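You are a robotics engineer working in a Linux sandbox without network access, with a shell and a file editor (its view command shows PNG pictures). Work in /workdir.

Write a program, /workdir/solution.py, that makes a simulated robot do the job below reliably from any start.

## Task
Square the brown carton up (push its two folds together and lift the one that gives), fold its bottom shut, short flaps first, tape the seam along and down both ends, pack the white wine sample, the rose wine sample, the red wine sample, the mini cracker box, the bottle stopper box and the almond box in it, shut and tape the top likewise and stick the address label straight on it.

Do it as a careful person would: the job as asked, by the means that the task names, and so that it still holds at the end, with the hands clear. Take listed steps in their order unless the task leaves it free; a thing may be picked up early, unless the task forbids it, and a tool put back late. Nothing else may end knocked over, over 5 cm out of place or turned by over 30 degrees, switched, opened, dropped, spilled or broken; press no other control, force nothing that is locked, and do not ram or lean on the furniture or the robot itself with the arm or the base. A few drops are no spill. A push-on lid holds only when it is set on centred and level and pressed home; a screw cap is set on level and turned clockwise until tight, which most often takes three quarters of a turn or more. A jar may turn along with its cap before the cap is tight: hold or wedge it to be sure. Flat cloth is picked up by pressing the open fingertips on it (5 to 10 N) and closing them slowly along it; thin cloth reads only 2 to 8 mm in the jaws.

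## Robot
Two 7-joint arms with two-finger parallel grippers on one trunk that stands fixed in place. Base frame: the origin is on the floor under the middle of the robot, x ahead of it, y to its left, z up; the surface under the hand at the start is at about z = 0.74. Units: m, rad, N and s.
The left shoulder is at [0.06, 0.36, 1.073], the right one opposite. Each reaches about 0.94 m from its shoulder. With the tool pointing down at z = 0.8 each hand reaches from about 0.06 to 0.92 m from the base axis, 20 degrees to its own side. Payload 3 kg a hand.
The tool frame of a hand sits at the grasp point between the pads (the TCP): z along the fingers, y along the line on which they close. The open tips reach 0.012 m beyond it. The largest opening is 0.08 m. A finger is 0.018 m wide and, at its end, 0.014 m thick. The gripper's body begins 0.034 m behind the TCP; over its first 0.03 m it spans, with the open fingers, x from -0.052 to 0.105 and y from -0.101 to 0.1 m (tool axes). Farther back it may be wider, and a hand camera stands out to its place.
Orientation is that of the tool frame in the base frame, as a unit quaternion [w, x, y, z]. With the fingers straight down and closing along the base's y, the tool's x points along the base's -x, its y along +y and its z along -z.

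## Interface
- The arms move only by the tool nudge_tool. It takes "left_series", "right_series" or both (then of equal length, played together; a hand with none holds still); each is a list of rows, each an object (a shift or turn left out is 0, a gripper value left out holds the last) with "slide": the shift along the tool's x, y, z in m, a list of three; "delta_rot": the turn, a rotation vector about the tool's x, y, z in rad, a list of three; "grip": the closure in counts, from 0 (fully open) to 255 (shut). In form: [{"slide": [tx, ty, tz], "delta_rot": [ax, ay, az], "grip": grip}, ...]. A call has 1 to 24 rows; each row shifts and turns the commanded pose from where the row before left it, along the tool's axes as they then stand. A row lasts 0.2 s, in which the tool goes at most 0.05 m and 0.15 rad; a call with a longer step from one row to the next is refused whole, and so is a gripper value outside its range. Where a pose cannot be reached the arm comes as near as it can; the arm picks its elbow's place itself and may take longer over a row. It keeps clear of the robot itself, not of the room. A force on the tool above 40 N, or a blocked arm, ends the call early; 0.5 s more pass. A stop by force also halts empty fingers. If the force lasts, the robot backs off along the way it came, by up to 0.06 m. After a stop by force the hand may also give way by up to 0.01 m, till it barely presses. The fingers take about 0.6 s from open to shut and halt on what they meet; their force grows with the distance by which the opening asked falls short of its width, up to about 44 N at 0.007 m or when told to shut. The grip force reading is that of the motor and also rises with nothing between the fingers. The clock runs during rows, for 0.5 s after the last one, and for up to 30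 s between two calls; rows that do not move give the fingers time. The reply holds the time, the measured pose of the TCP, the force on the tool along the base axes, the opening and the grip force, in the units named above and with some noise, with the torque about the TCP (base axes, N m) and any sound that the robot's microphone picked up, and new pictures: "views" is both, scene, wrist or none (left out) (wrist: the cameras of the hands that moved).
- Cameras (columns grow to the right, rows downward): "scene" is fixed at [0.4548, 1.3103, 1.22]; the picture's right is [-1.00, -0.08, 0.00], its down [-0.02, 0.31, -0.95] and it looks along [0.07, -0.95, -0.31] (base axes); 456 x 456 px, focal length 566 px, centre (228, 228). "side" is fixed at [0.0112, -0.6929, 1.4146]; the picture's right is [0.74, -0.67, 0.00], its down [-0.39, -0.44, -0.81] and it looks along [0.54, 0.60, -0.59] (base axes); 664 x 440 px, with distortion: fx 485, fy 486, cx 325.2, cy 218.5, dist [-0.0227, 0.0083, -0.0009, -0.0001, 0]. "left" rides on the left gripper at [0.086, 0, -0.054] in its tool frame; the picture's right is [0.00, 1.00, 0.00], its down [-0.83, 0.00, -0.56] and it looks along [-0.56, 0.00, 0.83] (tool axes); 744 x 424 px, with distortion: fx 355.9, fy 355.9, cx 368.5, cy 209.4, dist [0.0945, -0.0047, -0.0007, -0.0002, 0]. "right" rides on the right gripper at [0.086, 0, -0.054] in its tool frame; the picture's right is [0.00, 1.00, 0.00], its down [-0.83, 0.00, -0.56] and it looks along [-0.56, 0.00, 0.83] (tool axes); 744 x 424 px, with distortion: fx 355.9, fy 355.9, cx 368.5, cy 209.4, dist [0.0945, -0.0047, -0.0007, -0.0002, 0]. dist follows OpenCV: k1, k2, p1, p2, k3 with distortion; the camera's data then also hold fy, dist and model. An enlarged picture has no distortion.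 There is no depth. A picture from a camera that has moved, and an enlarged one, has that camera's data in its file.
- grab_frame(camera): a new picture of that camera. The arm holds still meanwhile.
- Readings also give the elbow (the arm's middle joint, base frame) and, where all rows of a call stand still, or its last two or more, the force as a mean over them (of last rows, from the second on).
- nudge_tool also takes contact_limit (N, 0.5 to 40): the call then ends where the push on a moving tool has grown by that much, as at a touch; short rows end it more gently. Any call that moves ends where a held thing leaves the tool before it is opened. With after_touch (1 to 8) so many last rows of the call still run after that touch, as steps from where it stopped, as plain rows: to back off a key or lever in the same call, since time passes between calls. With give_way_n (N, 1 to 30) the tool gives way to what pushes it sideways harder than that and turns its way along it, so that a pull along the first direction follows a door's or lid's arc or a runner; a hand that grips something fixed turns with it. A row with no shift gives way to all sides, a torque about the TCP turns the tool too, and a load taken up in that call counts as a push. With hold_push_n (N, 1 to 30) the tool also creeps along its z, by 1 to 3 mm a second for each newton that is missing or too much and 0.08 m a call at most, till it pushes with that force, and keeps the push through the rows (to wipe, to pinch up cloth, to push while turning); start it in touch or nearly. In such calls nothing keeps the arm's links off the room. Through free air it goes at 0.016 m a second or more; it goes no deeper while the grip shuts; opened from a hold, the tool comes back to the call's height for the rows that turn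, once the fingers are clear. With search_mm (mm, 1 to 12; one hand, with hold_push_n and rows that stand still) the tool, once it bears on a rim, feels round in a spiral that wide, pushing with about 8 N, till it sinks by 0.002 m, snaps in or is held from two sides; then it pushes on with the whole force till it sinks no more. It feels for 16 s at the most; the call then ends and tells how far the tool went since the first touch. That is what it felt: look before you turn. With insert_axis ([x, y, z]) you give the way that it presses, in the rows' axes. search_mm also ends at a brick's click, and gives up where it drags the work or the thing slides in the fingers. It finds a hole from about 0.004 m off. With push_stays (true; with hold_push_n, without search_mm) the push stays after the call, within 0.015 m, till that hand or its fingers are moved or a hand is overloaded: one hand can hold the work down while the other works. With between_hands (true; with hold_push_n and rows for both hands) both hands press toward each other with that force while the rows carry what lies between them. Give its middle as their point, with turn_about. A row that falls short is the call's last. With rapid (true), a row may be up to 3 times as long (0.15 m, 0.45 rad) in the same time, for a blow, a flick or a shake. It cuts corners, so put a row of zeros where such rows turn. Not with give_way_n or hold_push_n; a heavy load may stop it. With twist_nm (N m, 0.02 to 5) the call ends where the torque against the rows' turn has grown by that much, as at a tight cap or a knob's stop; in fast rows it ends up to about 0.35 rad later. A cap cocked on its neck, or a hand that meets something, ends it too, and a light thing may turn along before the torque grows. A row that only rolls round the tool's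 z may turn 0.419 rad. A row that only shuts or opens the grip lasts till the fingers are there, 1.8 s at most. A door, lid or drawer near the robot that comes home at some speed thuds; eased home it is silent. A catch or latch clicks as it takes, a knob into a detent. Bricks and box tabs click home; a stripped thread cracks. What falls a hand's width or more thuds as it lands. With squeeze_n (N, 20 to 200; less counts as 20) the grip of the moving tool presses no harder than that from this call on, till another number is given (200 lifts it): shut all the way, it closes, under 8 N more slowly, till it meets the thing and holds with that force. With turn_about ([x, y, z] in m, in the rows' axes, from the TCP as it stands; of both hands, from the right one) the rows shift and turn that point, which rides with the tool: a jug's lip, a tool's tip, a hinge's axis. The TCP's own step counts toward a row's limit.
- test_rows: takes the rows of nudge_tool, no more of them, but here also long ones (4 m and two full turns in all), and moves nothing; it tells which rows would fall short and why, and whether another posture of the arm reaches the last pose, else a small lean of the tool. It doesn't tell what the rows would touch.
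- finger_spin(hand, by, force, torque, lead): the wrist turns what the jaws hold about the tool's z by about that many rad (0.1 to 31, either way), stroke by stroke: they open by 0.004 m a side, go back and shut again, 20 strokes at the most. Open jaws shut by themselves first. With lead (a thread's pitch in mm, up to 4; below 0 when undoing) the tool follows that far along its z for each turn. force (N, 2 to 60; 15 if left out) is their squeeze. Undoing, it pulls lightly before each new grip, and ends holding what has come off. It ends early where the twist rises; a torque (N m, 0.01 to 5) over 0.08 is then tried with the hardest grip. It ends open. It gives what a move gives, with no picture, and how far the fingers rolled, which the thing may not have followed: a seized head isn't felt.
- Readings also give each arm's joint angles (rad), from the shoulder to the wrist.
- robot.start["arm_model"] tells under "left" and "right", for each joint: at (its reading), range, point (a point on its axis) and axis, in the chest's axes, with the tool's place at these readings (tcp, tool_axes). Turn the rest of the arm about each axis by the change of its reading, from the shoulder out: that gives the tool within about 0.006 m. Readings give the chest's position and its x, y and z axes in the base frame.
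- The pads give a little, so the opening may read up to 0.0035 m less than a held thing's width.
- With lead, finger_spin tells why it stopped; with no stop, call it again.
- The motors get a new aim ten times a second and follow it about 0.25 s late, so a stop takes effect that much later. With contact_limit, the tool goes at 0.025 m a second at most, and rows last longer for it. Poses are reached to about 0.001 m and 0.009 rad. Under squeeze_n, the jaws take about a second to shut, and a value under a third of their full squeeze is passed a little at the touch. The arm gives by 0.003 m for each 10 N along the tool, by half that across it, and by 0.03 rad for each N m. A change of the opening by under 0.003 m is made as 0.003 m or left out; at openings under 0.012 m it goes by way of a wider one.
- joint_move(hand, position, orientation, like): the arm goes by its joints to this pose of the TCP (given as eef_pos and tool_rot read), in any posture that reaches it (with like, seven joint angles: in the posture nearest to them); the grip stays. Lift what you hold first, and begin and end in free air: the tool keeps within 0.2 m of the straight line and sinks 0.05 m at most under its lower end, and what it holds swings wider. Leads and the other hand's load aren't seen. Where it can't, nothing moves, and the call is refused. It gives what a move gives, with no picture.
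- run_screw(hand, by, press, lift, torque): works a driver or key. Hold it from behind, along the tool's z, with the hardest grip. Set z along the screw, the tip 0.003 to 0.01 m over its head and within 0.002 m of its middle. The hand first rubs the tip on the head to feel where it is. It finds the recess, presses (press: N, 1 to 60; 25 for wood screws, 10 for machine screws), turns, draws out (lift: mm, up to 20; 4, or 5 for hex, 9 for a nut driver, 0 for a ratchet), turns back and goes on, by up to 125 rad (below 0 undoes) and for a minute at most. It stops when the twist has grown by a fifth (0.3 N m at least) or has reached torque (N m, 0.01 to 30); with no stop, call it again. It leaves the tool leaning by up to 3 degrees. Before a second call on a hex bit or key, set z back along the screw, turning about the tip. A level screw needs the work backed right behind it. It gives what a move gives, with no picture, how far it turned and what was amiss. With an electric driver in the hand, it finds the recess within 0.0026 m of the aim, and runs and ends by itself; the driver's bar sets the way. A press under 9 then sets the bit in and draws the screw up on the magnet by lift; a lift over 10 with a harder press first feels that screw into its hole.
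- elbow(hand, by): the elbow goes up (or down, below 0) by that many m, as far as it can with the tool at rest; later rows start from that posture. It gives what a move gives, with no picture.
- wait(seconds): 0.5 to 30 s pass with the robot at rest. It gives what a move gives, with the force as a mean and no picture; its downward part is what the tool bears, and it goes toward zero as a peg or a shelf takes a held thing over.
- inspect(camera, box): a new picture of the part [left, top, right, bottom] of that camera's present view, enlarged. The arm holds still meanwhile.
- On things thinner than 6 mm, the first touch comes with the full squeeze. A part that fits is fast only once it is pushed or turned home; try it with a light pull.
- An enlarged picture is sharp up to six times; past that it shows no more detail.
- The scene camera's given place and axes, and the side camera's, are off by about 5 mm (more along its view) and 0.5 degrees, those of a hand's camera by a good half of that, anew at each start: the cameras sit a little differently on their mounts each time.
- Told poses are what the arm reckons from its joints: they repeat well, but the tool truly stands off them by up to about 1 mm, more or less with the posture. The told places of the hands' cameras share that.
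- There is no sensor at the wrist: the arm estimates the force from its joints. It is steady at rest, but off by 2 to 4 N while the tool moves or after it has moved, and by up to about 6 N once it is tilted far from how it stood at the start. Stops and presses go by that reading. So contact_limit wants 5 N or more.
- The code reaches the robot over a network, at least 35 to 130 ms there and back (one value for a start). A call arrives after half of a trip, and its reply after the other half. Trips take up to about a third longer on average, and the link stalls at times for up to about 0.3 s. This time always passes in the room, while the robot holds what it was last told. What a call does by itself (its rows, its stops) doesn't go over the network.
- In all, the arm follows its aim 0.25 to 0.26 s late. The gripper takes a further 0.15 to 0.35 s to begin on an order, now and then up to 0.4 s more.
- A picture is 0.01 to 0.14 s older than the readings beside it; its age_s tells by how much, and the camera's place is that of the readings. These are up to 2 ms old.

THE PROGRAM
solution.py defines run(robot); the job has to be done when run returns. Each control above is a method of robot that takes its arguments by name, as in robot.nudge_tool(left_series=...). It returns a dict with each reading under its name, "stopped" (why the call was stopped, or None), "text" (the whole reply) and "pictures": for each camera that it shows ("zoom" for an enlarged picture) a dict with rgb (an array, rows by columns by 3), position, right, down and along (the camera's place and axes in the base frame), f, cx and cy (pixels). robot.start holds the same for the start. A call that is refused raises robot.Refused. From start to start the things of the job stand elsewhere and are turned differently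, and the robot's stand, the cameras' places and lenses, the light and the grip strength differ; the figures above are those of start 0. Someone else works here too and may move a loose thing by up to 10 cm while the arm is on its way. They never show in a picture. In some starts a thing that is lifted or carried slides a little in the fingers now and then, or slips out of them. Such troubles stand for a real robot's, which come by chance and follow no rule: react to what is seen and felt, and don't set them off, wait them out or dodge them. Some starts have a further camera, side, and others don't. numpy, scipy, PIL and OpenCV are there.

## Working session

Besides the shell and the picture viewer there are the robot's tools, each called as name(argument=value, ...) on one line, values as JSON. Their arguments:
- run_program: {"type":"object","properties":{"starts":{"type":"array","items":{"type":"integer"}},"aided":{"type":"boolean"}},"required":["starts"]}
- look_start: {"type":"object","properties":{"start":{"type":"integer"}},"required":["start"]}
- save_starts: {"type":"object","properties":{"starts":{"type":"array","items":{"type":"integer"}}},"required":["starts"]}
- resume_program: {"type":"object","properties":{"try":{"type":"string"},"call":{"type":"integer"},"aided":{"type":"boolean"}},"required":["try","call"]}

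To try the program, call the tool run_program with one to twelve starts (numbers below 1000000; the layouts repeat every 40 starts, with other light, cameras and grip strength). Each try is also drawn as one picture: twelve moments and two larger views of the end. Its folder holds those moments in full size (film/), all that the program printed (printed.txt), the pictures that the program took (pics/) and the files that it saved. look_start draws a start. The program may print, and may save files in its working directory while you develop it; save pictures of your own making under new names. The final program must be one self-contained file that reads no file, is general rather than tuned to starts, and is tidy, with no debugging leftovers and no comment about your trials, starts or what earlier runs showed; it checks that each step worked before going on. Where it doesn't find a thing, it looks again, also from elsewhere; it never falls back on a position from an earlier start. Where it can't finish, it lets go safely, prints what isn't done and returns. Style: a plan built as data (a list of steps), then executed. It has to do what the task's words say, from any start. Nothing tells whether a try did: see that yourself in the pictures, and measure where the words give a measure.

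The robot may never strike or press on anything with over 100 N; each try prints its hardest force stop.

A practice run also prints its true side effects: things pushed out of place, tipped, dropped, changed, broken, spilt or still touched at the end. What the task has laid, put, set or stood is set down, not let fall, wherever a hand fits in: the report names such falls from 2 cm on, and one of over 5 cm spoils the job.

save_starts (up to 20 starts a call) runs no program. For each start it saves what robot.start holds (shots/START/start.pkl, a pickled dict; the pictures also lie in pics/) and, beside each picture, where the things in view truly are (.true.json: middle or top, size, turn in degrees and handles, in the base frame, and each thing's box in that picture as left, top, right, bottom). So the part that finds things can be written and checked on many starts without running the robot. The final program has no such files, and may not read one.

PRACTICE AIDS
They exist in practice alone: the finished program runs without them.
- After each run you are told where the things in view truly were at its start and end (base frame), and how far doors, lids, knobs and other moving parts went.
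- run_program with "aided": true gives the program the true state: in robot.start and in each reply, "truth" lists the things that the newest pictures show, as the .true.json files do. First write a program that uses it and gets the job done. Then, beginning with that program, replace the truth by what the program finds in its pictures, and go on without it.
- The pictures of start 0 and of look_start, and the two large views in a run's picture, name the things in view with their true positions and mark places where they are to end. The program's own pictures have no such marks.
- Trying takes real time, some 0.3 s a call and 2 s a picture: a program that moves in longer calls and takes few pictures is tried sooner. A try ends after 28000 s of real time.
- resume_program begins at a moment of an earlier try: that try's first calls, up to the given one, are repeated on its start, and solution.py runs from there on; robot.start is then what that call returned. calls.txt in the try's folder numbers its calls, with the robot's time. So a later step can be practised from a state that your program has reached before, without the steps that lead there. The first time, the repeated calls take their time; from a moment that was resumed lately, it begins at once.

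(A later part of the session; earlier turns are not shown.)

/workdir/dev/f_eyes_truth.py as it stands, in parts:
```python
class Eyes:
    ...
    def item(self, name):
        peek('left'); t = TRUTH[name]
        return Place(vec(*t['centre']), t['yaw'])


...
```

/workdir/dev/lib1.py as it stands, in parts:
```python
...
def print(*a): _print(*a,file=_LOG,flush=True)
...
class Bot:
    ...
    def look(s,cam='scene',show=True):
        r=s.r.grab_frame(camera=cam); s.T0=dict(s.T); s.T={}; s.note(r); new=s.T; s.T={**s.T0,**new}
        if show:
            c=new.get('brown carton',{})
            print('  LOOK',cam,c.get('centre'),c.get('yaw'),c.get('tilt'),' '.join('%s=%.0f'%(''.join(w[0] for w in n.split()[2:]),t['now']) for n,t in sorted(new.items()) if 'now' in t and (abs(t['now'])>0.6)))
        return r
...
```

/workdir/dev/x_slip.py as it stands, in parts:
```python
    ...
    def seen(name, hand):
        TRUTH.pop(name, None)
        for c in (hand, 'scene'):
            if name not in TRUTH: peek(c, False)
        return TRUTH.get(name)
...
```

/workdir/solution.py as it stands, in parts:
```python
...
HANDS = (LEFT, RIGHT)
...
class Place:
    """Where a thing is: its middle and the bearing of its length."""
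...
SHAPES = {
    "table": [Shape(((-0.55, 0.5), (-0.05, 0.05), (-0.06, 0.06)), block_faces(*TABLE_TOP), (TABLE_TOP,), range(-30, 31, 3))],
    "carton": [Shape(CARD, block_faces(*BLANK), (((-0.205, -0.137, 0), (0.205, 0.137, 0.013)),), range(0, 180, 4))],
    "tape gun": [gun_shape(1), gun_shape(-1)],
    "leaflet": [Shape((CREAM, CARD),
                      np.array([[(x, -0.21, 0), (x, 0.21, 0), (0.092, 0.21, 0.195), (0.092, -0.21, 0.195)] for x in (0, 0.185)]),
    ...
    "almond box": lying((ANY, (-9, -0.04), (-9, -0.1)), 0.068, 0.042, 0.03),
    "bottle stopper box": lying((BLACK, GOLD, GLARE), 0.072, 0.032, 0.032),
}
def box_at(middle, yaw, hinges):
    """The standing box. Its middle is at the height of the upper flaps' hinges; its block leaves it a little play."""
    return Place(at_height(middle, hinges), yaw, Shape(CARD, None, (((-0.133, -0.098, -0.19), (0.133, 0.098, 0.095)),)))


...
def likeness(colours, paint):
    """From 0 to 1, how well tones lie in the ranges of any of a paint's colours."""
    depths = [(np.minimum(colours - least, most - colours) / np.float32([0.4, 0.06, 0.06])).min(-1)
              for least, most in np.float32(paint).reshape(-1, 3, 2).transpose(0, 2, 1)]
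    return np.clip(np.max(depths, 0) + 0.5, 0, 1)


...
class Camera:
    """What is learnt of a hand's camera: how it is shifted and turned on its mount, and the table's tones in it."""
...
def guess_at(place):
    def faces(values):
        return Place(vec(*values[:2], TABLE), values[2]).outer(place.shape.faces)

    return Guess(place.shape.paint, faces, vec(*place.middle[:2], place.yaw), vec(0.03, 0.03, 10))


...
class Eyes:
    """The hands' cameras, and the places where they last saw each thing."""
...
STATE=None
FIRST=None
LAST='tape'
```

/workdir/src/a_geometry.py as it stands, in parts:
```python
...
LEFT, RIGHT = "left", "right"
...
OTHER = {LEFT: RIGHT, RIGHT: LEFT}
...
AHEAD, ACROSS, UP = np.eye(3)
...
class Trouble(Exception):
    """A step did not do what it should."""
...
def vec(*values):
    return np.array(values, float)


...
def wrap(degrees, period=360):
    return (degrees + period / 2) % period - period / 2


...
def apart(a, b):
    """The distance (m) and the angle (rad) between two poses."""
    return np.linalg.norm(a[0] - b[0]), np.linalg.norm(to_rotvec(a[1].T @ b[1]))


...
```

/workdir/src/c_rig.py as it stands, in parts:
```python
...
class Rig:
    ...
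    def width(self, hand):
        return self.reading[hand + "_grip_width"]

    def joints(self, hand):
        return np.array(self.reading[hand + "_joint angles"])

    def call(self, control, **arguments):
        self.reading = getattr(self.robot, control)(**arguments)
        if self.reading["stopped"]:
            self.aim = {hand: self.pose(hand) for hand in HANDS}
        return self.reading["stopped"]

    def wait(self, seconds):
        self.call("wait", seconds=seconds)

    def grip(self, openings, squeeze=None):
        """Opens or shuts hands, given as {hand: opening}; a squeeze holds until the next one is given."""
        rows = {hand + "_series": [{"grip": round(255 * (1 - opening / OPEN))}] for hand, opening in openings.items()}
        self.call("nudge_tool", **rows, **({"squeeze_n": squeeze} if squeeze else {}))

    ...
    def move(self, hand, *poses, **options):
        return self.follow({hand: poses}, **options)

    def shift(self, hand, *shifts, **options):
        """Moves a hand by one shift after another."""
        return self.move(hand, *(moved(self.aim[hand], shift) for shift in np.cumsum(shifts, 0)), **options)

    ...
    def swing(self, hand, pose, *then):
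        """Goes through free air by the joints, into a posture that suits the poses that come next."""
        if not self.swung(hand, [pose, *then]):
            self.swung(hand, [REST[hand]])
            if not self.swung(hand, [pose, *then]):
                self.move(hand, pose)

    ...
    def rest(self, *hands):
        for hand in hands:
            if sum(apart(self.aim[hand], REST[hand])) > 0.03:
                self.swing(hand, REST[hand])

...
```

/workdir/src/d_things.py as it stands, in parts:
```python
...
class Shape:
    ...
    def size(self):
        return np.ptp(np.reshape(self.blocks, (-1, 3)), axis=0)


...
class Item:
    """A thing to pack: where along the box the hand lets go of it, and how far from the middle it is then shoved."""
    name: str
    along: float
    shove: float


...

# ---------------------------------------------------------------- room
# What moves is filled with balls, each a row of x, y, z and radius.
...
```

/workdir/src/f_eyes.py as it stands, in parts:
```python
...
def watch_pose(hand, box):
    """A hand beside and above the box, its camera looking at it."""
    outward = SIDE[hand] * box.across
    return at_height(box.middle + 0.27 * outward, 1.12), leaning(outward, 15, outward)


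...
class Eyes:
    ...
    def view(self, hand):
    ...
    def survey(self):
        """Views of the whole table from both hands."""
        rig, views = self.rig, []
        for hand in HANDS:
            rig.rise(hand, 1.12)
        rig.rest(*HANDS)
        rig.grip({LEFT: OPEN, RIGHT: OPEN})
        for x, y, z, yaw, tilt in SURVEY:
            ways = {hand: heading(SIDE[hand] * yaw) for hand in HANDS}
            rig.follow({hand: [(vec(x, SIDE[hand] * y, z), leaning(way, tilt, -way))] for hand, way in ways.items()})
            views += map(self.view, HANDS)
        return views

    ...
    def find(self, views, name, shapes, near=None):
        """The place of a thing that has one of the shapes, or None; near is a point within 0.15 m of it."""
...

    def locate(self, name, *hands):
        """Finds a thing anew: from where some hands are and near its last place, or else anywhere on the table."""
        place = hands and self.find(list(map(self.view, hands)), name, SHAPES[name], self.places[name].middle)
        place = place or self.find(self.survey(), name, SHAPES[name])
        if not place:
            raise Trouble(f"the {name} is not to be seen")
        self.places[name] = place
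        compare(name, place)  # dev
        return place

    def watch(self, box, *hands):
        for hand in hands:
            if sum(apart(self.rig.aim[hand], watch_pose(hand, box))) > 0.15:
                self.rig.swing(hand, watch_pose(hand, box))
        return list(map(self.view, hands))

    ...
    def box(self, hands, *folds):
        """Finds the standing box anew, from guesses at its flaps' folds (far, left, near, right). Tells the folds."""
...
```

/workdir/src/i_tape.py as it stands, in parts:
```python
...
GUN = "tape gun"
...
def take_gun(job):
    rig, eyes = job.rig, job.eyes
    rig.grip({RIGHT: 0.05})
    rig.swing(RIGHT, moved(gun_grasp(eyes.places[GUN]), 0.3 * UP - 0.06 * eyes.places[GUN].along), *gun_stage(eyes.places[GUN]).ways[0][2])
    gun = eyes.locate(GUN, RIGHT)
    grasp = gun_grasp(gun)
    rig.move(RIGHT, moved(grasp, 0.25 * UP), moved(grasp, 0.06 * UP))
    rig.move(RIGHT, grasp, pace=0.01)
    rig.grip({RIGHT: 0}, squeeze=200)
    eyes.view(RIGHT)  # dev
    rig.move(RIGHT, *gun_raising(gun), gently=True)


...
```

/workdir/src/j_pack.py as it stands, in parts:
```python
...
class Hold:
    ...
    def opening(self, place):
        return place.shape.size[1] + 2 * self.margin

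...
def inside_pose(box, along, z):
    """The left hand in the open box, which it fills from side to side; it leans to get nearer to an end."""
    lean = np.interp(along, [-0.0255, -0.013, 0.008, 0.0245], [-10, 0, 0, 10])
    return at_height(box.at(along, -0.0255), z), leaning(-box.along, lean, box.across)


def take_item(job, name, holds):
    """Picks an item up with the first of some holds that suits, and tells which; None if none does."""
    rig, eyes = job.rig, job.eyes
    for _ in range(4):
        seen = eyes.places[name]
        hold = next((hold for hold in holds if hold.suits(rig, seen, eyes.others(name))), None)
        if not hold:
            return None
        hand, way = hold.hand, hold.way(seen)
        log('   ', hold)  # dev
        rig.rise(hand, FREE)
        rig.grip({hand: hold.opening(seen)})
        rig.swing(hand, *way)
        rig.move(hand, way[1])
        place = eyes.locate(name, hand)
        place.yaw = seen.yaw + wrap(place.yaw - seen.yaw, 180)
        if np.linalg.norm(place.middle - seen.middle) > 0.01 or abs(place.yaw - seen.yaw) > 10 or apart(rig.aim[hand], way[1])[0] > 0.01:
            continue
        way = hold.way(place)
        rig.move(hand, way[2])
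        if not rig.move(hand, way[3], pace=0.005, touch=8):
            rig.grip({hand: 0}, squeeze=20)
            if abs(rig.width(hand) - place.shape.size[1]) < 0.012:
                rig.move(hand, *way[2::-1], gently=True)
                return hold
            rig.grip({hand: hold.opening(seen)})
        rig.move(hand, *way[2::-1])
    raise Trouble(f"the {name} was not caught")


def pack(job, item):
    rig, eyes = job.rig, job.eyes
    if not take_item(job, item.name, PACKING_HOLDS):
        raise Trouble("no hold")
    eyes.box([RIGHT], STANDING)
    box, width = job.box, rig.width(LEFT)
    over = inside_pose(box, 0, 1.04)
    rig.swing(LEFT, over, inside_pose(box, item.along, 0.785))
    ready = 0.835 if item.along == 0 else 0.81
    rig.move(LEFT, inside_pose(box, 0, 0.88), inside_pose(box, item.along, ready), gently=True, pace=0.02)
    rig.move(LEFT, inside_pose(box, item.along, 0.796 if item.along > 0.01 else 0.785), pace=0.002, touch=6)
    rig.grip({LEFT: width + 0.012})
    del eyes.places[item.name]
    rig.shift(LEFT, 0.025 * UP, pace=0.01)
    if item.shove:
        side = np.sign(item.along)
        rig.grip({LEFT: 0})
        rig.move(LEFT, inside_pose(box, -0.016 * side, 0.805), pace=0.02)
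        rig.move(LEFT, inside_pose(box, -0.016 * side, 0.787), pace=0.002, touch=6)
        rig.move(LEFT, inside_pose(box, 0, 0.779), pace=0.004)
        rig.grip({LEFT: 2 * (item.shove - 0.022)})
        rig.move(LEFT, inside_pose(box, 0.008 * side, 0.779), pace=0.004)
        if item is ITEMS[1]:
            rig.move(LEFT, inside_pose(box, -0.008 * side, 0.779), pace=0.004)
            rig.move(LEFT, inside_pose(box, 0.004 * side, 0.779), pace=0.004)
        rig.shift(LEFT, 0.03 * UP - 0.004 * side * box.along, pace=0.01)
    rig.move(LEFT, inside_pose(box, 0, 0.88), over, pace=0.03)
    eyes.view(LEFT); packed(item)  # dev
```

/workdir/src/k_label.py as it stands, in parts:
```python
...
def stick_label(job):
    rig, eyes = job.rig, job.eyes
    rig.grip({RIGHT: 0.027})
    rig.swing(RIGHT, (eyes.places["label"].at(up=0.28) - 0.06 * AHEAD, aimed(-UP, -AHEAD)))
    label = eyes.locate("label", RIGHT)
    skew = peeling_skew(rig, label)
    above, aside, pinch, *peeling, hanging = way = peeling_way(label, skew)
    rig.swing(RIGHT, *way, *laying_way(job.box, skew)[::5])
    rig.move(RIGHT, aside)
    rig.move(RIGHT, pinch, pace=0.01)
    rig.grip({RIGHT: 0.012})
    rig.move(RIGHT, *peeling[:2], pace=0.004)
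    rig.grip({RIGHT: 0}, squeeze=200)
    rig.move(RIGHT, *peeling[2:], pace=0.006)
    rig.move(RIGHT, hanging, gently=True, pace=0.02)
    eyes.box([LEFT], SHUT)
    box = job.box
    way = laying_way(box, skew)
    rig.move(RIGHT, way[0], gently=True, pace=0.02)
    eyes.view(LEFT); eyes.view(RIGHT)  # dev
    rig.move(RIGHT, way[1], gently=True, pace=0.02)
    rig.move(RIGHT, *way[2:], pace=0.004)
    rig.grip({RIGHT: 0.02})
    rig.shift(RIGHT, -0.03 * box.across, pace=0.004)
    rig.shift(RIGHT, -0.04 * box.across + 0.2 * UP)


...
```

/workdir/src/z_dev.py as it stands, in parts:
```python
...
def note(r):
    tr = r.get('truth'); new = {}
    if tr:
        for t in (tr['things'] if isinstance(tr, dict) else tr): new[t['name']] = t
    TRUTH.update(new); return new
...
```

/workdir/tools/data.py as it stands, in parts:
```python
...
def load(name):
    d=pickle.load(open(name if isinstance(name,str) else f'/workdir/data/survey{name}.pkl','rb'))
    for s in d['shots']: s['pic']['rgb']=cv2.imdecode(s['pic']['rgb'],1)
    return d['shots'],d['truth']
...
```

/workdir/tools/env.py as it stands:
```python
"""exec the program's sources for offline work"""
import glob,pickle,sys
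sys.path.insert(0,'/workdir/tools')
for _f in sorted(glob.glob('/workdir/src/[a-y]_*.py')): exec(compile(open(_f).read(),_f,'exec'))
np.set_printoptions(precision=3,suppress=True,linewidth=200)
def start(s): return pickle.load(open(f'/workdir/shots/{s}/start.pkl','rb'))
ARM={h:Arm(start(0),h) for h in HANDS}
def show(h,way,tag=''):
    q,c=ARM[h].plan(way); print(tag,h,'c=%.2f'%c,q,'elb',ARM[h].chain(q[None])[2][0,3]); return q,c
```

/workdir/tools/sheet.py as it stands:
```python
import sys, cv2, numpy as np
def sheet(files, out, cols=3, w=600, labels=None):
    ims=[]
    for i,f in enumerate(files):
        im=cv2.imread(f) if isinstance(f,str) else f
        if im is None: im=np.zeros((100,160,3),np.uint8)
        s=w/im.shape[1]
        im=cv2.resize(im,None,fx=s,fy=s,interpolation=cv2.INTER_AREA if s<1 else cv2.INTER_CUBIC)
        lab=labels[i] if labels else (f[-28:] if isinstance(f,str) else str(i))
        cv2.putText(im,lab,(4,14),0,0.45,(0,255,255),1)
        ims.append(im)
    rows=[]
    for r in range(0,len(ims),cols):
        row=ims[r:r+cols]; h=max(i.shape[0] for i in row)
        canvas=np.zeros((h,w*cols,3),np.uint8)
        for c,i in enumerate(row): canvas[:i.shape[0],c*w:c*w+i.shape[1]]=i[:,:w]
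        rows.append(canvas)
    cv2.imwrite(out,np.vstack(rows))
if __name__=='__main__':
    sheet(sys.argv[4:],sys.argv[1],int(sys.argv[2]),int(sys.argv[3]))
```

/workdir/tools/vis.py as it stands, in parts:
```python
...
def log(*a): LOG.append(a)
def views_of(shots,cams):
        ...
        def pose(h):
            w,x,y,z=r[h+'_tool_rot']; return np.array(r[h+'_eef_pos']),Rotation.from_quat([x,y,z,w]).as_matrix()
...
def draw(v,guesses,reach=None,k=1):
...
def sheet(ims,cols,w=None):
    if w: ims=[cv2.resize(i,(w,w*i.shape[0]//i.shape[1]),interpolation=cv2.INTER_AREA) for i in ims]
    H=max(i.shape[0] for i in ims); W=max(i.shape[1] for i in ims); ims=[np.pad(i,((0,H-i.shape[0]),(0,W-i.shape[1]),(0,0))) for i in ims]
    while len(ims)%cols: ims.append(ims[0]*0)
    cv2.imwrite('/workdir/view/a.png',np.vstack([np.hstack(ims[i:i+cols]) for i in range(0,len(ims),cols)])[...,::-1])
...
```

```bash
cd /workdir && cat tools/data.py; cat >> tools/vis.py <<'E'
def _unp(o):
    if not isinstance(o, dict): return o
    if '__cam' in o: return Camera(*o['__cam'])
    if '__place' in o:
        m, y, s = o['__place']; return box_at(m, y, m[2]) if s == 'box' else Place(m, y, s and SHAPES[s[0]][s[1]])
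    return {k: _unp(v) for k, v in o.items()}
def dump(run,n):
    """(view, shot, eyes) of a dumped view"""
    import glob
    s=pickle.load(open(glob.glob(f'/workdir/runs/{run}*/view{n:03d}_*.pkl')[0],'rb')); s['pic']['rgb']=cv2.imdecode(s['pic']['rgb'],1)
    e=Eyes(None); e.cameras=_unp(s['cams']); e.places=_unp(s['places']); r=s['reading']
    s['pose']={h:(np.array(r[h+'_eef_pos']),Rotation.from_quat(np.roll(r[h+'_tool_rot'],-1)).as_matrix()) for h in HANDS}
    return views_of([s],e.cameras)[0],s,e
E
python3 - <<'E'
exec(open('/workdir/tools/vis.py').read())
v,s,e=dump('064_start68',11)
g=guess_at(e.places['bottle stopper box'])
a=draw(v,[g],0.006)
L=likeness(v.tones-v.camera.table,SHAPES['bottle stopper box'][0].paint)
sheet([a,np.repeat((L*255).astype(np.uint8)[...,None],3,2)],2)
E
cat > tools/build.py <<'E'
"""build.py [RUN[_startN] STATE [FIRST]] [-l LAST] [-x exp.py]: dev solution.py; prints try and call for resume"""
import sys,glob,base64,pickle,re
a=sys.argv[1:]; last=None
if '-l' in a: i=a.index('-l'); last=a[i+1]; del a[i:i+2]
exp=''
if '-x' in a: i=a.index('-x'); exp=open(a[i+1]).read(); del a[i:i+2]
src=''.join(open(f).read() for f in sorted(glob.glob('/workdir/src/[a-z]_*.py')) if not f.endswith('y_run.py'))
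state=first=None
if a:
    r,_,s=a[0].partition('_')
    d=glob.glob('/workdir/runs/%03d_start%s'%(int(r),s or '*'))[0]; raw=open(glob.glob(f'{d}/**/state_{a[1]}.pkl',recursive=True)[0],'rb').read()
    state=base64.b64encode(raw).decode(); first=a[2] if len(a)>2 else a[1]; clock=pickle.loads(raw)['clock']
    c=[l.split() for l in open(d+'/calls.txt') if re.match(r'\d+ ',l)]
    c=min((x for x in c if x[3]=='wait'),key=lambda x:abs(float(x[1])-clock)); print('try',d.split('/')[-1],'call',c[0],'(dt %.2f)'%(float(c[1])-clock))
open('/workdir/solution.py','w').write(src+exp+f'EXP={bool(exp)}\nSTATE={state!r}\nFIRST={first!r}\nLAST={last!r}\n')
compile(open('/workdir/solution.py').read(),'s','exec')
E
```

```text
exec(open('/workdir/tools/env.py').read())
def load(name):
    d=pickle.load(open(name if isinstance(name,str) else f'/workdir/data/survey{name}.pkl','rb'))
    for s in d['shots']: s['pic']['rgb']=cv2.imdecode(s['pic']['rgb'],1)
    return d['shots'],d['truth']
def place(t,turn=0): return Place(vec(*t['centre']),t['yaw']+turn)
```

View /workdir/view/a.png

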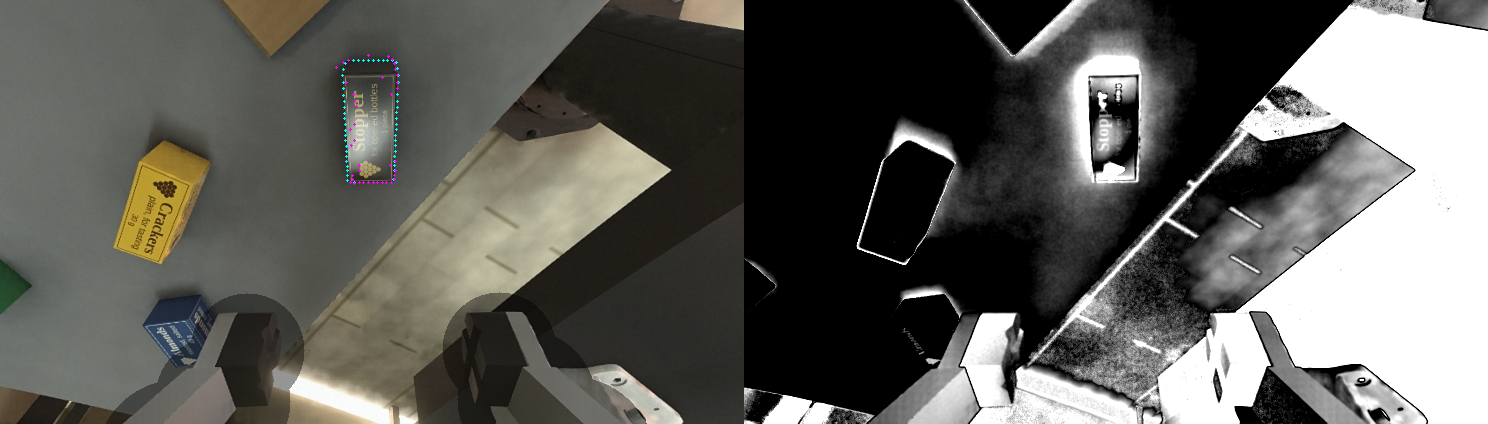

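```bash
cd /workdir
cat > /tmp/x1.py <<'E'

def exp(job):
    rig = job.rig
    def st(t): log(t, '%.4f' % rig.width(LEFT), rig.reading['left_gripper_force'])
    def tr():
        note(ROBOT.grab_frame(camera='left')); t = TRUTH['mini cracker box']; log('   ', t['centre'], t['size'], t['tilt'], rig.pose(LEFT)[0])
    for w in (0.0415, 0.0405, 0.0395, 0.0385):
        rig.grip({LEFT: w}, squeeze=20); st('grip %.4f' % w)
        rig.wait(1); st('wait')
        rig.shift(LEFT, 0.1 * UP, gently=True); st('up'); tr()
        rig.shift(LEFT, 0.1 * ACROSS, -0.1 * ACROSS, 0.1 * UP, -0.1 * UP)
        rig.wait(25); st('25s'); tr()
        rig.shift(LEFT, -0.085 * UP, gently=True); rig.shift(LEFT, -0.015 * UP, pace=0.002, touch=6)
        rig.grip({LEFT: 0.06}); st('open')
E
python3 tools/build.py -x /tmp/x1.py
```

```text
(no output)
```

resume_program(try="064_start68", call=27, aided=true)

```text
start 68: the program ran to its end; ended at 210 s after 40 calls; force stops 0; side effects: parcel crackers broken; picture: runs/065_start68/film.png
truly, at the start (base frame, m): brown carton middle [0.573, -0.004, 0.742], turned -21.0 degrees; white wine sample middle [0.663, 0.487, 0.758], turned -134.0 degrees; brown carton inside top [0.557, -0.046, 0.828], turned -21.0 degrees; rose wine sample middle [0.696, 0.252, 0.758], turned 155.0 degrees; red wine sample middle [0.757, 0.353, 0.758], turned 122.0 degrees; mini cracker box middle [0.556, 0.279, 0.757], turned 60.0 degrees; bottle stopper box middle [0.44, 0.164, 0.756], turned -57.0 degrees; almond box middle [0.48, 0.442, 0.755], turned -49.0 degrees; address label middle [0.649, -0.495, 0.815], turned -88.0 degrees; brown carton back bottom flap middle [0.697, -0.154, 0.752], turned to 0.0 degrees (shut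 90.0, open 0.0); brown carton front bottom flap middle [0.539, -0.092, 0.742], turned to 0.0 degrees (shut 90.0, open 0.0); brown carton left bottom flap middle [0.508, -0.075, 0.749], turned to 0.0 degrees (shut 90.0, open 0.0); brown carton back wall middle [0.732, -0.066, 0.752], turned to 178.0 degrees (shut 90.0, open 0.0); brown carton left wall middle [0.541, 0.008, 0.749], turned to 2.0 degrees (shut 90.0, open 0.0); brown carton right bottom flap middle [0.732, -0.163, 0.745], turned to -0.0 degrees (shut 90.0, open 0.0); brown carton back top flap middle [0.766, 0.021, 0.752], turned to 0.0 degrees (shut 90.0, open 0.0)
truly, at the end (base frame, m): brown carton middle [0.573, -0.004, 0.742], turned -21.0 degrees; white wine sample middle [0.663, 0.487, 0.758], turned -134.0 degrees; brown carton inside top [0.557, -0.046, 0.828], turned -21.0 degrees; rose wine sample middle [0.696, 0.252, 0.758], turned 155.0 degrees; red wine sample middle [0.757, 0.353, 0.758], turned 122.0 degrees; mini cracker box middle [0.556, 0.279, 0.757], turned 60.0 degrees; bottle stopper box middle [0.44, 0.164, 0.756], turned -57.0 degrees; almond box middle [0.48, 0.442, 0.755], turned -49.0 degrees; address label middle [0.649, -0.495, 0.815], turned -88.0 degrees; brown carton left top flap middle [0.574, 0.092, 0.749], turned to 0.0 degrees (shut 90.0, open 0.0); brown carton front top flap middle [0.608, 0.083, 0.742], turned to 0.0 degrees (shut 90.0, open 0.0); brown carton left wall middle [0.541, 0.008, 0.749], turned to 2.0 degrees (shut 90.0, open 0.0); brown carton back top flap middle [0.766, 0.021, 0.752], turned to 0.0 degrees (shut 90.0, open 0.0); brown carton left bottom flap middle [0.508, -0.075, 0.749], turned to 0.0 degrees (shut 90.0, open 0.0); brown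 carton front bottom flap middle [0.539, -0.092, 0.742], turned to 0.0 degrees (shut 90.0, open 0.0); brown carton back wall middle [0.732, -0.066, 0.752], turned to 178.0 degrees (shut 90.0, open 0.0)
truly, parts that move: brown carton back bottom flap turns from 90 (shut) to 0 (open) degrees: 0 at the start, 0 to 0 on the way, 0 at the end; brown carton front bottom flap turns from 90 (shut) to 0 (open) degrees: 0 at the start, 0 to 0 on the way, 0 at the end; brown carton left bottom flap turns from 90 (shut) to 0 (open) degrees: 0 at the start, 0 to 0 on the way, 0 at the end; brown carton back wall turns from 90 (shut) to 0 (open) degrees: 178 at the start, 178 to 178 on the way, 178 at the end; brown carton left wall turns from 90 (shut) to 0 (open) degrees: 2 at the start, 2 to 2 on the way, 2 at the end; brown carton right bottom flap turns from 90 (shut) to 0 (open) degrees: -0 at the start, -0 to -0 on the way, -0 at the end; brown carton back top flap turns from 90 (shut) to 0 (open) degrees: 0 at the start, 0 to 0 on the way, 0 at the end; brown carton left top flap turns from 90 (shut) to 0 (open) degrees: 0 at the start, 0 to 0 on the way, 0 at the end
```

```bash
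cd /workdir && grep -v '^\.' runs/$(ls runs | tail -1)/log.txt | cut -c1-200
```

```text
grip 0.0415 0.0414 1.8
wait 0.0417 2.6
up 0.0414 1.9
    [0.556, 0.279, 0.857] [0.085, 0.042, 0.034] 0 [0.5562 0.2789 0.8732]
25s 0.0414 1.5
    [0.556, 0.278, 0.857] [0.085, 0.042, 0.034] 0 [0.5562 0.2785 0.8732]
open 0.0596 0.0
 93.0 l [0.556 0.279 0.774] e [0 0 0] 0.00 F [ 0 -2  1] w0.035  row 1 (left hand): the held thing left the tool; the comman heard: crack
grip 0.0405 0.0350 14.9
wait 0.0406 0.1
up 0.0406 0.0
    [0.556, 0.278, 0.757] [0.085, 0.042, 0.034] 0 [0.5559 0.279  0.8742]
25s 0.0406 0.1
    [0.556, 0.278, 0.757] [0.085, 0.042, 0.034] 0 [0.5564 0.2785 0.8739]
open 0.0596 0.1
grip 0.0395 0.0412 0.2
wait 0.0412 0.0
up 0.0412 0.0
    [0.556, 0.278, 0.757] [0.085, 0.042, 0.034] 0 [0.5556 0.2789 0.8742]
25s 0.0412 0.1
    [0.556, 0.278, 0.757] [0.085, 0.042, 0.034] 0 [0.5563 0.2784 0.8738]
open 0.0602 0.1
grip 0.0385 0.0375 0.0
wait 0.0375 0.0
up 0.0375 0.1
    [0.556, 0.278, 0.757] [0.085, 0.042, 0.034] 0 [0.556  0.2787 0.8734]
25s 0.0375 0.1
    [0.556, 0.278, 0.757] [0.085, 0.042, 0.034] 0 [0.5562 0.2785 0.8734]
open 0.0605 0.0
```

```bash
cd /workdir && ls runs/065_start68/pics | grep png; python3 tools/sheet.py view/a.png 2 744 $(ls runs/065_start68/pics/*left.png | sed -n '2p;4p')
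```

```text
039_left.png
044_left.png
053_left.png
057_left.png
065_left.png
069_left.png
077_left.png
081_left.png
```

View /workdir/view/a.png

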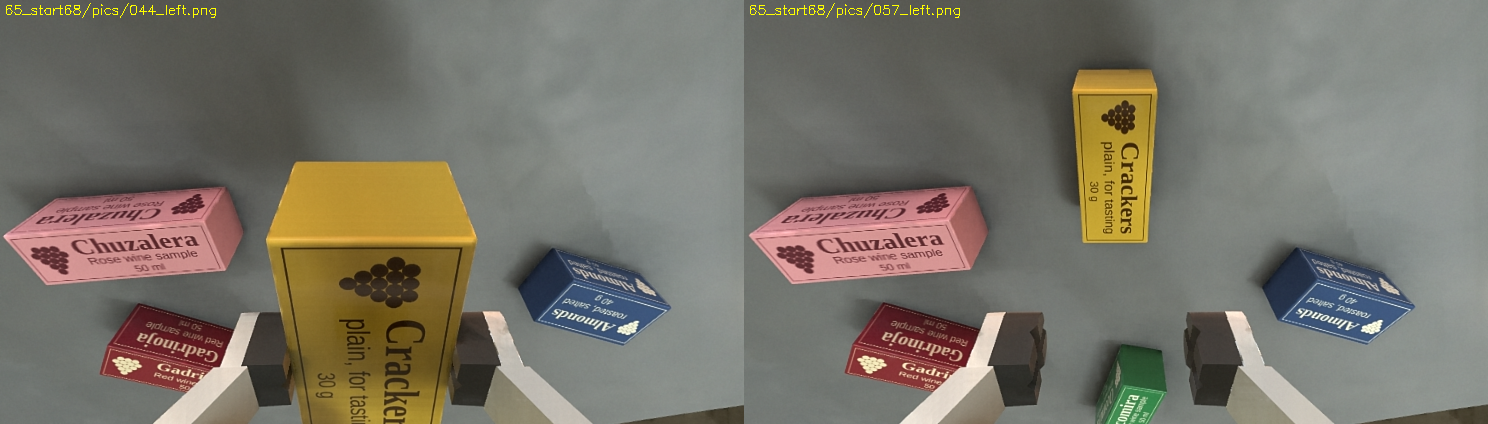

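```bash
cd /workdir && cat > /tmp/x1.py <<'E'

def exp(job):
    rig = job.rig
    def st(t): log(t, '%.4f' % rig.width(LEFT), rig.reading['left_gripper_force'])
    for sq in (200, 20):
        W = []
        for i in range(14):
            rig.grip({RIGHT: 0.048}, squeeze=sq); a = rig.width(RIGHT); rig.grip({RIGHT: 0.0414}); W.append((a, rig.width(RIGHT)))
        log(sq, np.round(np.array(W).T * 1000, 1))
    W = []
    for i in range(10):
        rig.grip({RIGHT: 0.048}); rig.call('nudge_tool', right_series=[{'grip': g} for g in range(103, 124, 2)] + [{}, {}]); W.append(rig.width(RIGHT))
    log('ramp', np.round(np.array(W) * 1000, 1))
    W = []
    rig.grip({RIGHT: 0.06})
    for g in range(66, 126, 2):
        rig.call('nudge_tool', right_series=[{'grip': g}]); W.append((80 - g * 80 / 255, rig.width(RIGHT) * 1000))
    log('steps', np.round(np.array(W).T, 1))
    p, R = rig.aim[LEFT]
    for dx, dz in ((0.033, 0.012), (0.033, 0), (0, 0.012)):
        rig.move(LEFT, (p + R @ vec(dx, 0, dz), R), pace=0.005)
        rig.grip({LEFT: 0}, squeeze=20); st('grip %.3f %.3f' % (dx, dz))
        rig.wait(10); st('wait')
        rig.grip({LEFT: 0.06})
E
python3 tools/build.py -x /tmp/x1.py
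```

```text
(no output)
```

resume_program(try="064_start68", call=27)

```text
start 68: the program ran to its end; ended at 232 s after 119 calls; force stops 0; side effects: parcel crackers broken; picture: runs/066_start68/film.png
truly, at the start (base frame, m): brown carton middle [0.573, -0.004, 0.742], turned -21.0 degrees; white wine sample middle [0.663, 0.487, 0.758], turned -134.0 degrees; brown carton inside top [0.557, -0.046, 0.828], turned -21.0 degrees; rose wine sample middle [0.696, 0.252, 0.758], turned 155.0 degrees; red wine sample middle [0.757, 0.353, 0.758], turned 122.0 degrees; mini cracker box middle [0.556, 0.279, 0.757], turned 60.0 degrees; bottle stopper box middle [0.44, 0.164, 0.756], turned -57.0 degrees; almond box middle [0.48, 0.442, 0.755], turned -49.0 degrees; address label middle [0.649, -0.495, 0.815], turned -88.0 degrees; brown carton back bottom flap middle [0.697, -0.154, 0.752], turned to 0.0 degrees (shut 90.0, open 0.0); brown carton front bottom flap middle [0.539, -0.092, 0.742], turned to 0.0 degrees (shut 90.0, open 0.0); brown carton left bottom flap middle [0.508, -0.075, 0.749], turned to 0.0 degrees (shut 90.0, open 0.0); brown carton back wall middle [0.732, -0.066, 0.752], turned to 178.0 degrees (shut 90.0, open 0.0); brown carton left wall middle [0.541, 0.008, 0.749], turned to 2.0 degrees (shut 90.0, open 0.0); brown carton right bottom flap middle [0.732, -0.163, 0.745], turned to -0.0 degrees (shut 90.0, open 0.0); brown carton back top flap middle [0.766, 0.021, 0.752], turned to 0.0 degrees (shut 90.0, open 0.0)
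truly, at the end (base frame, m): brown carton middle [0.573, -0.004, 0.742], turned -21.0 degrees; white wine sample middle [0.663, 0.487, 0.758], turned -134.0 degrees; brown carton inside top [0.557, -0.046, 0.828], turned -21.0 degrees; rose wine sample middle [0.696, 0.252, 0.758], turned 155.0 degrees; red wine sample middle [0.757, 0.353, 0.758], turned 122.0 degrees; mini cracker box middle [0.557, 0.279, 0.757], turned 60.0 degrees; bottle stopper box middle [0.44, 0.164, 0.756], turned -57.0 degrees; almond box middle [0.48, 0.442, 0.755], turned -49.0 degrees; address label middle [0.649, -0.495, 0.815], turned -88.0 degrees; brown carton left top flap middle [0.574, 0.092, 0.749], turned to 0.0 degrees (shut 90.0, open 0.0); brown carton front top flap middle [0.608, 0.083, 0.742], turned to 0.0 degrees (shut 90.0, open 0.0); brown carton left wall middle [0.541, 0.008, 0.749], turned to 2.0 degrees (shut 90.0, open 0.0); brown carton back top flap middle [0.766, 0.021, 0.752], turned to 0.0 degrees (shut 90.0, open 0.0); brown carton left bottom flap middle [0.508, -0.075, 0.749], turned to 0.0 degrees (shut 90.0, open 0.0); brown carton front bottom flap middle [0.539, -0.092, 0.742], turned to 0.0 degrees (shut 90.0, open 0.0); brown carton back wall middle [0.732, -0.066, 0.752], turned to 178.0 degrees (shut 90.0, open 0.0)
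truly, parts that move: brown carton back bottom flap turns from 90 (shut) to 0 (open) degrees: 0 at the start, 0 to 0 on the way, 0 at the end; brown carton front bottom flap turns from 90 (shut) to 0 (open) degrees: 0 at the start, 0 to 0 on the way, 0 at the end; brown carton left bottom flap turns from 90 (shut) to 0 (open) degrees: 0 at the start, 0 to 0 on the way, 0 at the end; brown carton back wall turns from 90 (shut) to 0 (open) degrees: 178 at the start, 178 to 178 on the way, 178 at the end; brown carton left wall turns from 90 (shut) to 0 (open) degrees: 2 at the start, 2 to 2 on the way, 2 at the end; brown carton right bottom flap turns from 90 (shut) to 0 (open) degrees: -0 at the start, -0 to -0 on the way, -0 at the end; brown carton back top flap turns from 90 (shut) to 0 (open) degrees: 0 at the start, 0 to 0 on the way, 0 at the end; brown carton left top flap turns from 90 (shut) to 0 (open) degrees: 0 at the start, 0 to 0 on the way, 0 at the end
```

```bash
cd /workdir && grep -v '^\.' runs/$(ls runs | tail -1)/log.txt | cut -c1-220; grep -A14 "pack3" runs/053_start43/log.txt | cut -c1-100
```

```text
200 [[47.9 47.9 47.9 47.9 47.9 47.9 47.9 47.9 47.9 47.9 47.9 47.9 47.9 47.9]
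 [40.9 40.9 40.9 40.9 40.9 40.9 40.9 40.9 40.9 40.9 40.9 40.9 40.9 40.9]]
20 [[47.9 47.9 47.9 47.9 47.6 47.6 47.6 47.6 47.6 47.6 47.6 47.6 47.6 47.6]
 [43.1 43.1 43.1 41.7 42.6 42.6 42.6 42.6 42.6 42.6 42.6 42.6 42.6 41.2]]
ramp [42.3 42.3 42.3 42.3 42.3 42.3 42.3 42.3 42.3 42.3]
steps [[59.3 58.7 58.  57.4 56.8 56.2 55.5 54.9 54.3 53.6 53.  52.4 51.8 51.1 50.5 49.9 49.3 48.6 48.  47.4 46.7 46.1 45.5 44.9 44.2 43.6 43.  42.4 41.7 41.1]
 [60.2 60.2 57.1 57.1 57.1 57.1 57.1 54.3 54.3 54.3 54.3 54.3 51.2 51.2 51.2 51.2 48.2 48.2 48.2 48.2 48.2 45.1 45.1 45.1 45.1 45.1 42.3 42.3 42.3 42.3]]
 189.0 l [0.54  0.25  0.762] e [0 0 0] 0.00 F [ 2 -1  3] w0.037   heard: crack
grip 0.033 0.012 0.0372 15.2
wait 0.0322 16.6
grip 0.033 0.000 0.0319 16.9
wait 0.0314 16.8
grip 0.000 0.012 0.0319 18.3
wait 0.0319 17.6
== pack3
   PEEK left [0.573, 0.108, 0.793] 0.0 90 btf=1 ftf=1 ltf=-1 rw=90
lean 0 [np.float64(0.45), np.float64(-54.56476242221064)]
.423.0 l [ 0.573 -0.004  1.   ] e [0 0 0] 0.01 F [-1  0 -1] w0.066  
 424.6 l [0.74  0.391 0.974] jm [-0.05  0.49  0.01  1.63  0.    1.02 -1.29] 
.426.2 l [0.739 0.391 0.804] e [0 1 0] 0.01 F [-1  0  0] w0.066  
.427.6 l [0.74  0.39  0.774] e [1 0 0] 0.00 F [-1  0  0] w0.066  
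.429.3 l [0.739 0.39  0.774] e [0 0 0] 0.00 F [-1  0  0] w0.038  
.434.1 l [ 0.574 -0.005  1.   ] e [ 1 -1  0] 0.01 F [-2  0 -1] w0.038  
.437.6 l [ 0.547 -0.005  0.81 ] e [-1  0 -1] 0.01 F [ 0  1 -2] w0.037  
 440.8 l [ 0.548 -0.005  0.79 ] e [0 0 4] 0.01 F [ 0  0 -1] w0.037  row 13 (left hand): the force on
[ 0.36   0.693  0.278  1.845 -0.115  0.778 -0.899] [ 0.5484 -0.0048  0.7895]
.442.0 l [ 0.548 -0.005  0.79 ] e [0 0 0] 0.00 F [ 0  0 -1] w0.052  
.443.2 l [ 0.549 -0.005  0.814] e [0 0 0] 0.00 F [0 0 0] w0.052  
   PEEK left [0.573, 0.108, 0.793] 0.0 90 bbf=90 btf=1 fbf=90 lbf=90 ltf=-1
```

```bash
cd /workdir && cat > /tmp/x1.py <<'E'

def exp(job):
    rig = job.rig
    def st(t): return '%.1f %.1f' % (rig.width(LEFT) * 1000, rig.reading['left_gripper_force'])
    for g in range(117, 134):
        rig.grip({LEFT: 0.047, RIGHT: 0.047}, squeeze=200)
        rig.call('nudge_tool', left_series=[{'grip': g}], right_series=[{'grip': g}]); a = st(0); heard = 'crack' in rig.reading['text']
        rig.wait(3); log(g, '%.1f' % (80 - g * 80 / 255), 'R %.1f' % (rig.width(RIGHT) * 1000), a, '|', st(0))
        if heard or rig.width(LEFT) < 0.036: break
E
python3 tools/build.py -x /tmp/x1.py
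```

```text
(no output)
```

resume_program(try="064_start68", call=27)

```text
start 68: the program ran to its end; ended at 152 s after 51 calls; force stops 0; side effects: parcel crackers broken; picture: runs/067_start68/film.png
truly, at the start (base frame, m): brown carton middle [0.573, -0.004, 0.742], turned -21.0 degrees; white wine sample middle [0.663, 0.487, 0.758], turned -134.0 degrees; brown carton inside top [0.557, -0.046, 0.828], turned -21.0 degrees; rose wine sample middle [0.696, 0.252, 0.758], turned 155.0 degrees; red wine sample middle [0.757, 0.353, 0.758], turned 122.0 degrees; mini cracker box middle [0.556, 0.279, 0.757], turned 60.0 degrees; bottle stopper box middle [0.44, 0.164, 0.756], turned -57.0 degrees; almond box middle [0.48, 0.442, 0.755], turned -49.0 degrees; address label middle [0.649, -0.495, 0.815], turned -88.0 degrees; brown carton back bottom flap middle [0.697, -0.154, 0.752], turned to 0.0 degrees (shut 90.0, open 0.0); brown carton front bottom flap middle [0.539, -0.092, 0.742], turned to 0.0 degrees (shut 90.0, open 0.0); brown carton left bottom flap middle [0.508, -0.075, 0.749], turned to 0.0 degrees (shut 90.0, open 0.0); brown carton back wall middle [0.732, -0.066, 0.752], turned to 178.0 degrees (shut 90.0, open 0.0); brown carton left wall middle [0.541, 0.008, 0.749], turned to 2.0 degrees (shut 90.0, open 0.0); brown carton right bottom flap middle [0.732, -0.163, 0.745], turned to -0.0 degrees (shut 90.0, open 0.0); brown carton back top flap middle [0.766, 0.021, 0.752], turned to 0.0 degrees (shut 90.0, open 0.0)
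truly, at the end (base frame, m): brown carton middle [0.573, -0.004, 0.742], turned -21.0 degrees; white wine sample middle [0.663, 0.487, 0.758], turned -134.0 degrees; brown carton inside top [0.557, -0.046, 0.828], turned -21.0 degrees; rose wine sample middle [0.696, 0.252, 0.758], turned 155.0 degrees; red wine sample middle [0.757, 0.353, 0.758], turned 122.0 degrees; mini cracker box middle [0.556, 0.279, 0.757], turned 60.0 degrees; bottle stopper box middle [0.44, 0.164, 0.756], turned -57.0 degrees; almond box middle [0.48, 0.442, 0.755], turned -49.0 degrees; address label middle [0.649, -0.495, 0.815], turned -88.0 degrees; brown carton left top flap middle [0.574, 0.092, 0.749], turned to 0.0 degrees (shut 90.0, open 0.0); brown carton front top flap middle [0.608, 0.083, 0.742], turned to 0.0 degrees (shut 90.0, open 0.0); brown carton left wall middle [0.541, 0.008, 0.749], turned to 2.0 degrees (shut 90.0, open 0.0); brown carton back top flap middle [0.766, 0.021, 0.752], turned to 0.0 degrees (shut 90.0, open 0.0); brown carton left bottom flap middle [0.508, -0.075, 0.749], turned to 0.0 degrees (shut 90.0, open 0.0); brown carton front bottom flap middle [0.539, -0.092, 0.742], turned to 0.0 degrees (shut 90.0, open 0.0); brown carton back wall middle [0.732, -0.066, 0.752], turned to 178.0 degrees (shut 90.0, open 0.0)
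truly, parts that move: brown carton back bottom flap turns from 90 (shut) to 0 (open) degrees: 0 at the start, 0 to 0 on the way, 0 at the end; brown carton front bottom flap turns from 90 (shut) to 0 (open) degrees: 0 at the start, 0 to 0 on the way, 0 at the end; brown carton left bottom flap turns from 90 (shut) to 0 (open) degrees: 0 at the start, 0 to 0 on the way, 0 at the end; brown carton back wall turns from 90 (shut) to 0 (open) degrees: 178 at the start, 178 to 178 on the way, 178 at the end; brown carton left wall turns from 90 (shut) to 0 (open) degrees: 2 at the start, 2 to 2 on the way, 2 at the end; brown carton right bottom flap turns from 90 (shut) to 0 (open) degrees: -0 at the start, -0 to -0 on the way, -0 at the end; brown carton back top flap turns from 90 (shut) to 0 (open) degrees: 0 at the start, 0 to 0 on the way, 0 at the end; brown carton left top flap turns from 90 (shut) to 0 (open) degrees: 0 at the start, 0 to 0 on the way, 0 at the end
```

```bash
cd /workdir && grep -v '^\.' runs/$(ls runs | tail -1)/log.txt | cut -c1-220
```

```text
117 43.3 R 43.1 43.1 0.1 | 43.1 0.0
118 43.0 R 43.1 43.1 0.1 | 43.1 0.0
119 42.7 R 43.1 43.1 0.1 | 43.1 0.0
120 42.4 R 42.0 42.0 0.2 | 42.0 0.4
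121 42.0 R 42.0 42.0 0.1 | 42.0 0.1
122 41.7 R 42.0 42.0 0.0 | 42.0 0.0
123 41.4 R 40.9 41.7 2.8 | 41.7 1.9
124 41.1 R 40.9 41.2 2.8 | 41.2 2.8
125 40.8 R 40.9 41.2 3.2 | 41.2 3.1
126 40.5 R 40.0 41.2 2.9 | 41.2 3.4
127 40.2 R 40.0 41.2 3.6 | 41.2 3.4
128 39.8 R 40.0 40.0 12.6 | 39.5 0.0
129 39.5 R 40.0 39.5 0.0 | 39.5 0.1
130 39.2 R 38.9 39.5 0.0 | 39.5 0.0
131 38.9 R 38.9 38.4 0.2 | 38.4 0.0
132 38.6 R 38.9 38.4 0.1 | 38.4 0.0
133 38.3 R 38.1 38.4 0.1 | 38.4 0.0
```

```bash
cd /workdir
python3 - <<'E'
import re
def sub(f,a,b,n=1):
    s=open(f).read(); assert a in s,(f,a); open(f,'w').write(s.replace(a,b) if n==0 else s.replace(a,b,n))
sub('src/f_eyes.py','''    def locate(self, name, *hands):
        """Finds a thing anew: from where some hands are and near its last place, or else anywhere on the table."""
        place = hands and self.find(list(map(self.view, hands)), name, SHAPES[name], self.places[name].middle)
''','''    def locate(self, name, *views):
        """Finds a thing anew: in some views and near its last place, or else anywhere on the table."""
        place = views and self.find(views, name, SHAPES[name], self.places[name].middle)
''')
sub('src/i_tape.py','eyes.locate(GUN, RIGHT)','eyes.locate(GUN, eyes.view(RIGHT))')
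sub('src/k_label.py','eyes.locate("label", RIGHT)','eyes.locate("label", eyes.view(RIGHT))')
sub('src/x_plan.py','''        for hand in HANDS:
            self.rig.swing(hand, watch_pose(hand, Place(self.box.middle, 0)))
        return self.eyes.locate("carton", *HANDS)''','''        return self.eyes.locate("carton", *self.eyes.watch(Place(self.box.middle, 0), *HANDS))''')
s=open('src/j_pack.py').read()
a=s.index('        rig.swing(hand, *way)\n        rig.move(hand, way[1])'); b=s.index('    raise Trouble(f"the {name} was not caught")')
s=s[:a]+'''        rig.swing(hand, *way)
        views = []
        for pose in way[1:3]:
            rig.move(hand, pose)
            views.append(eyes.view(hand))
        place = eyes.locate(name, *views)
        place.yaw = seen.yaw + wrap(place.yaw - seen.yaw, 180)
        if np.linalg.norm(place.middle - seen.middle) > 0.01 or abs(place.yaw - seen.yaw) > 10 or place.shape is not seen.shape:
            continue
        if apart(rig.aim[hand], way[2])[0] > 0.01:
            rig.rest(OTHER[hand])
            rig.grip({hand: hold.opening(seen)})
            rig.swing(hand, *way)
            rig.move(hand, way[1])
        way, width = hold.way(place), place.shape.size[1]
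        rig.move(hand, way[2])
        if not rig.move(hand, way[3], pace=0.005, touch=8):
            if name == FRAIL:
                rig.grip({hand: width - 0.001}, squeeze=200)
            else:
                rig.grip({hand: 0}, squeeze=20)
            if rig.holds(hand, width):
                rig.move(hand, *way[2::-1], gently=True)
                return hold
            rig.grip({hand: hold.opening(seen)})
        rig.move(hand, *way[2::-1])
'''+s[b:]
s=s.replace('''    ready = 0.835 if item.along == 0 else 0.81
    rig.move(LEFT, inside_pose(box, 0, 0.88), inside_pose(box, item.along, ready), gently=True, pace=0.02)
    rig.move(LEFT, inside_pose(box, item.along, 0.796 if item.along > 0.01 else 0.785), pace=0.002, touch=6)
''','''    rig.move(LEFT, inside_pose(box, 0, 0.88), gently=True, pace=0.02)
    if not rig.move(LEFT, inside_pose(box, item.along, item.height + 0.015), pace=0.004, touch=8):
        rig.move(LEFT, inside_pose(box, item.along, item.height), pace=0.002, touch=6)
''')
open('src/j_pack.py','w').write(s)
sub('src/c_rig.py','''    def joints(self, hand):''','''    def holds(self, hand, width):
        return self.reading[hand + "_gripper_force"] > 0.9 and abs(self.width(hand) - width) < 0.008

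    def joints(self, hand):''')
s=open('src/d_things.py').read()
a=s.index('    """A thing to pack'); b=s.index('# ---------------------------------------------------------------- room')
s=s[:a]+'''    """A thing to pack: where along the box and how high the hand lets go, and how far from the middle it is shoved."""
    name: str
    along: float
    height: float
    shove: float


FRAIL = "mini cracker box"
ITEMS = [
    Item("white wine sample", 0.0245, 0.796, 0.062),
    Item("rose wine sample", -0.0255, 0.785, 0.062),
    Item("red wine sample", 0.0245, 0.796, 0.043),
    Item(FRAIL, -0.0255, 0.791, 0.038),
    Item("bottle stopper box", 0.002, 0.785, 0),
    Item("almond box", 0.0, 0.795, 0),
]


'''+s[b:]
open('src/d_things.py','w').write(s)
E
cat > tools/sub.py <<'E'
def sub(f,a,b,n=1):
    f='/workdir/src/'+f if '/' not in f else f
    s=open(f).read(); assert a in s,(f,a); open(f,'w').write(s.replace(a,b) if n==0 else s.replace(a,b,n))
def cut(f,a,b,new):
    """replace from marker a up to (not including) marker b (None = end)"""
    f='/workdir/src/'+f if '/' not in f else f
    s=open(f).read(); i=s.index(a); j=s.index(b,i) if b else len(s); open(f,'w').write(s[:i]+new+s[j:])
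E
python3 tools/build.py 64_47 tape
```

```text
try 064_start47 call 135 (dt 0.00)
```

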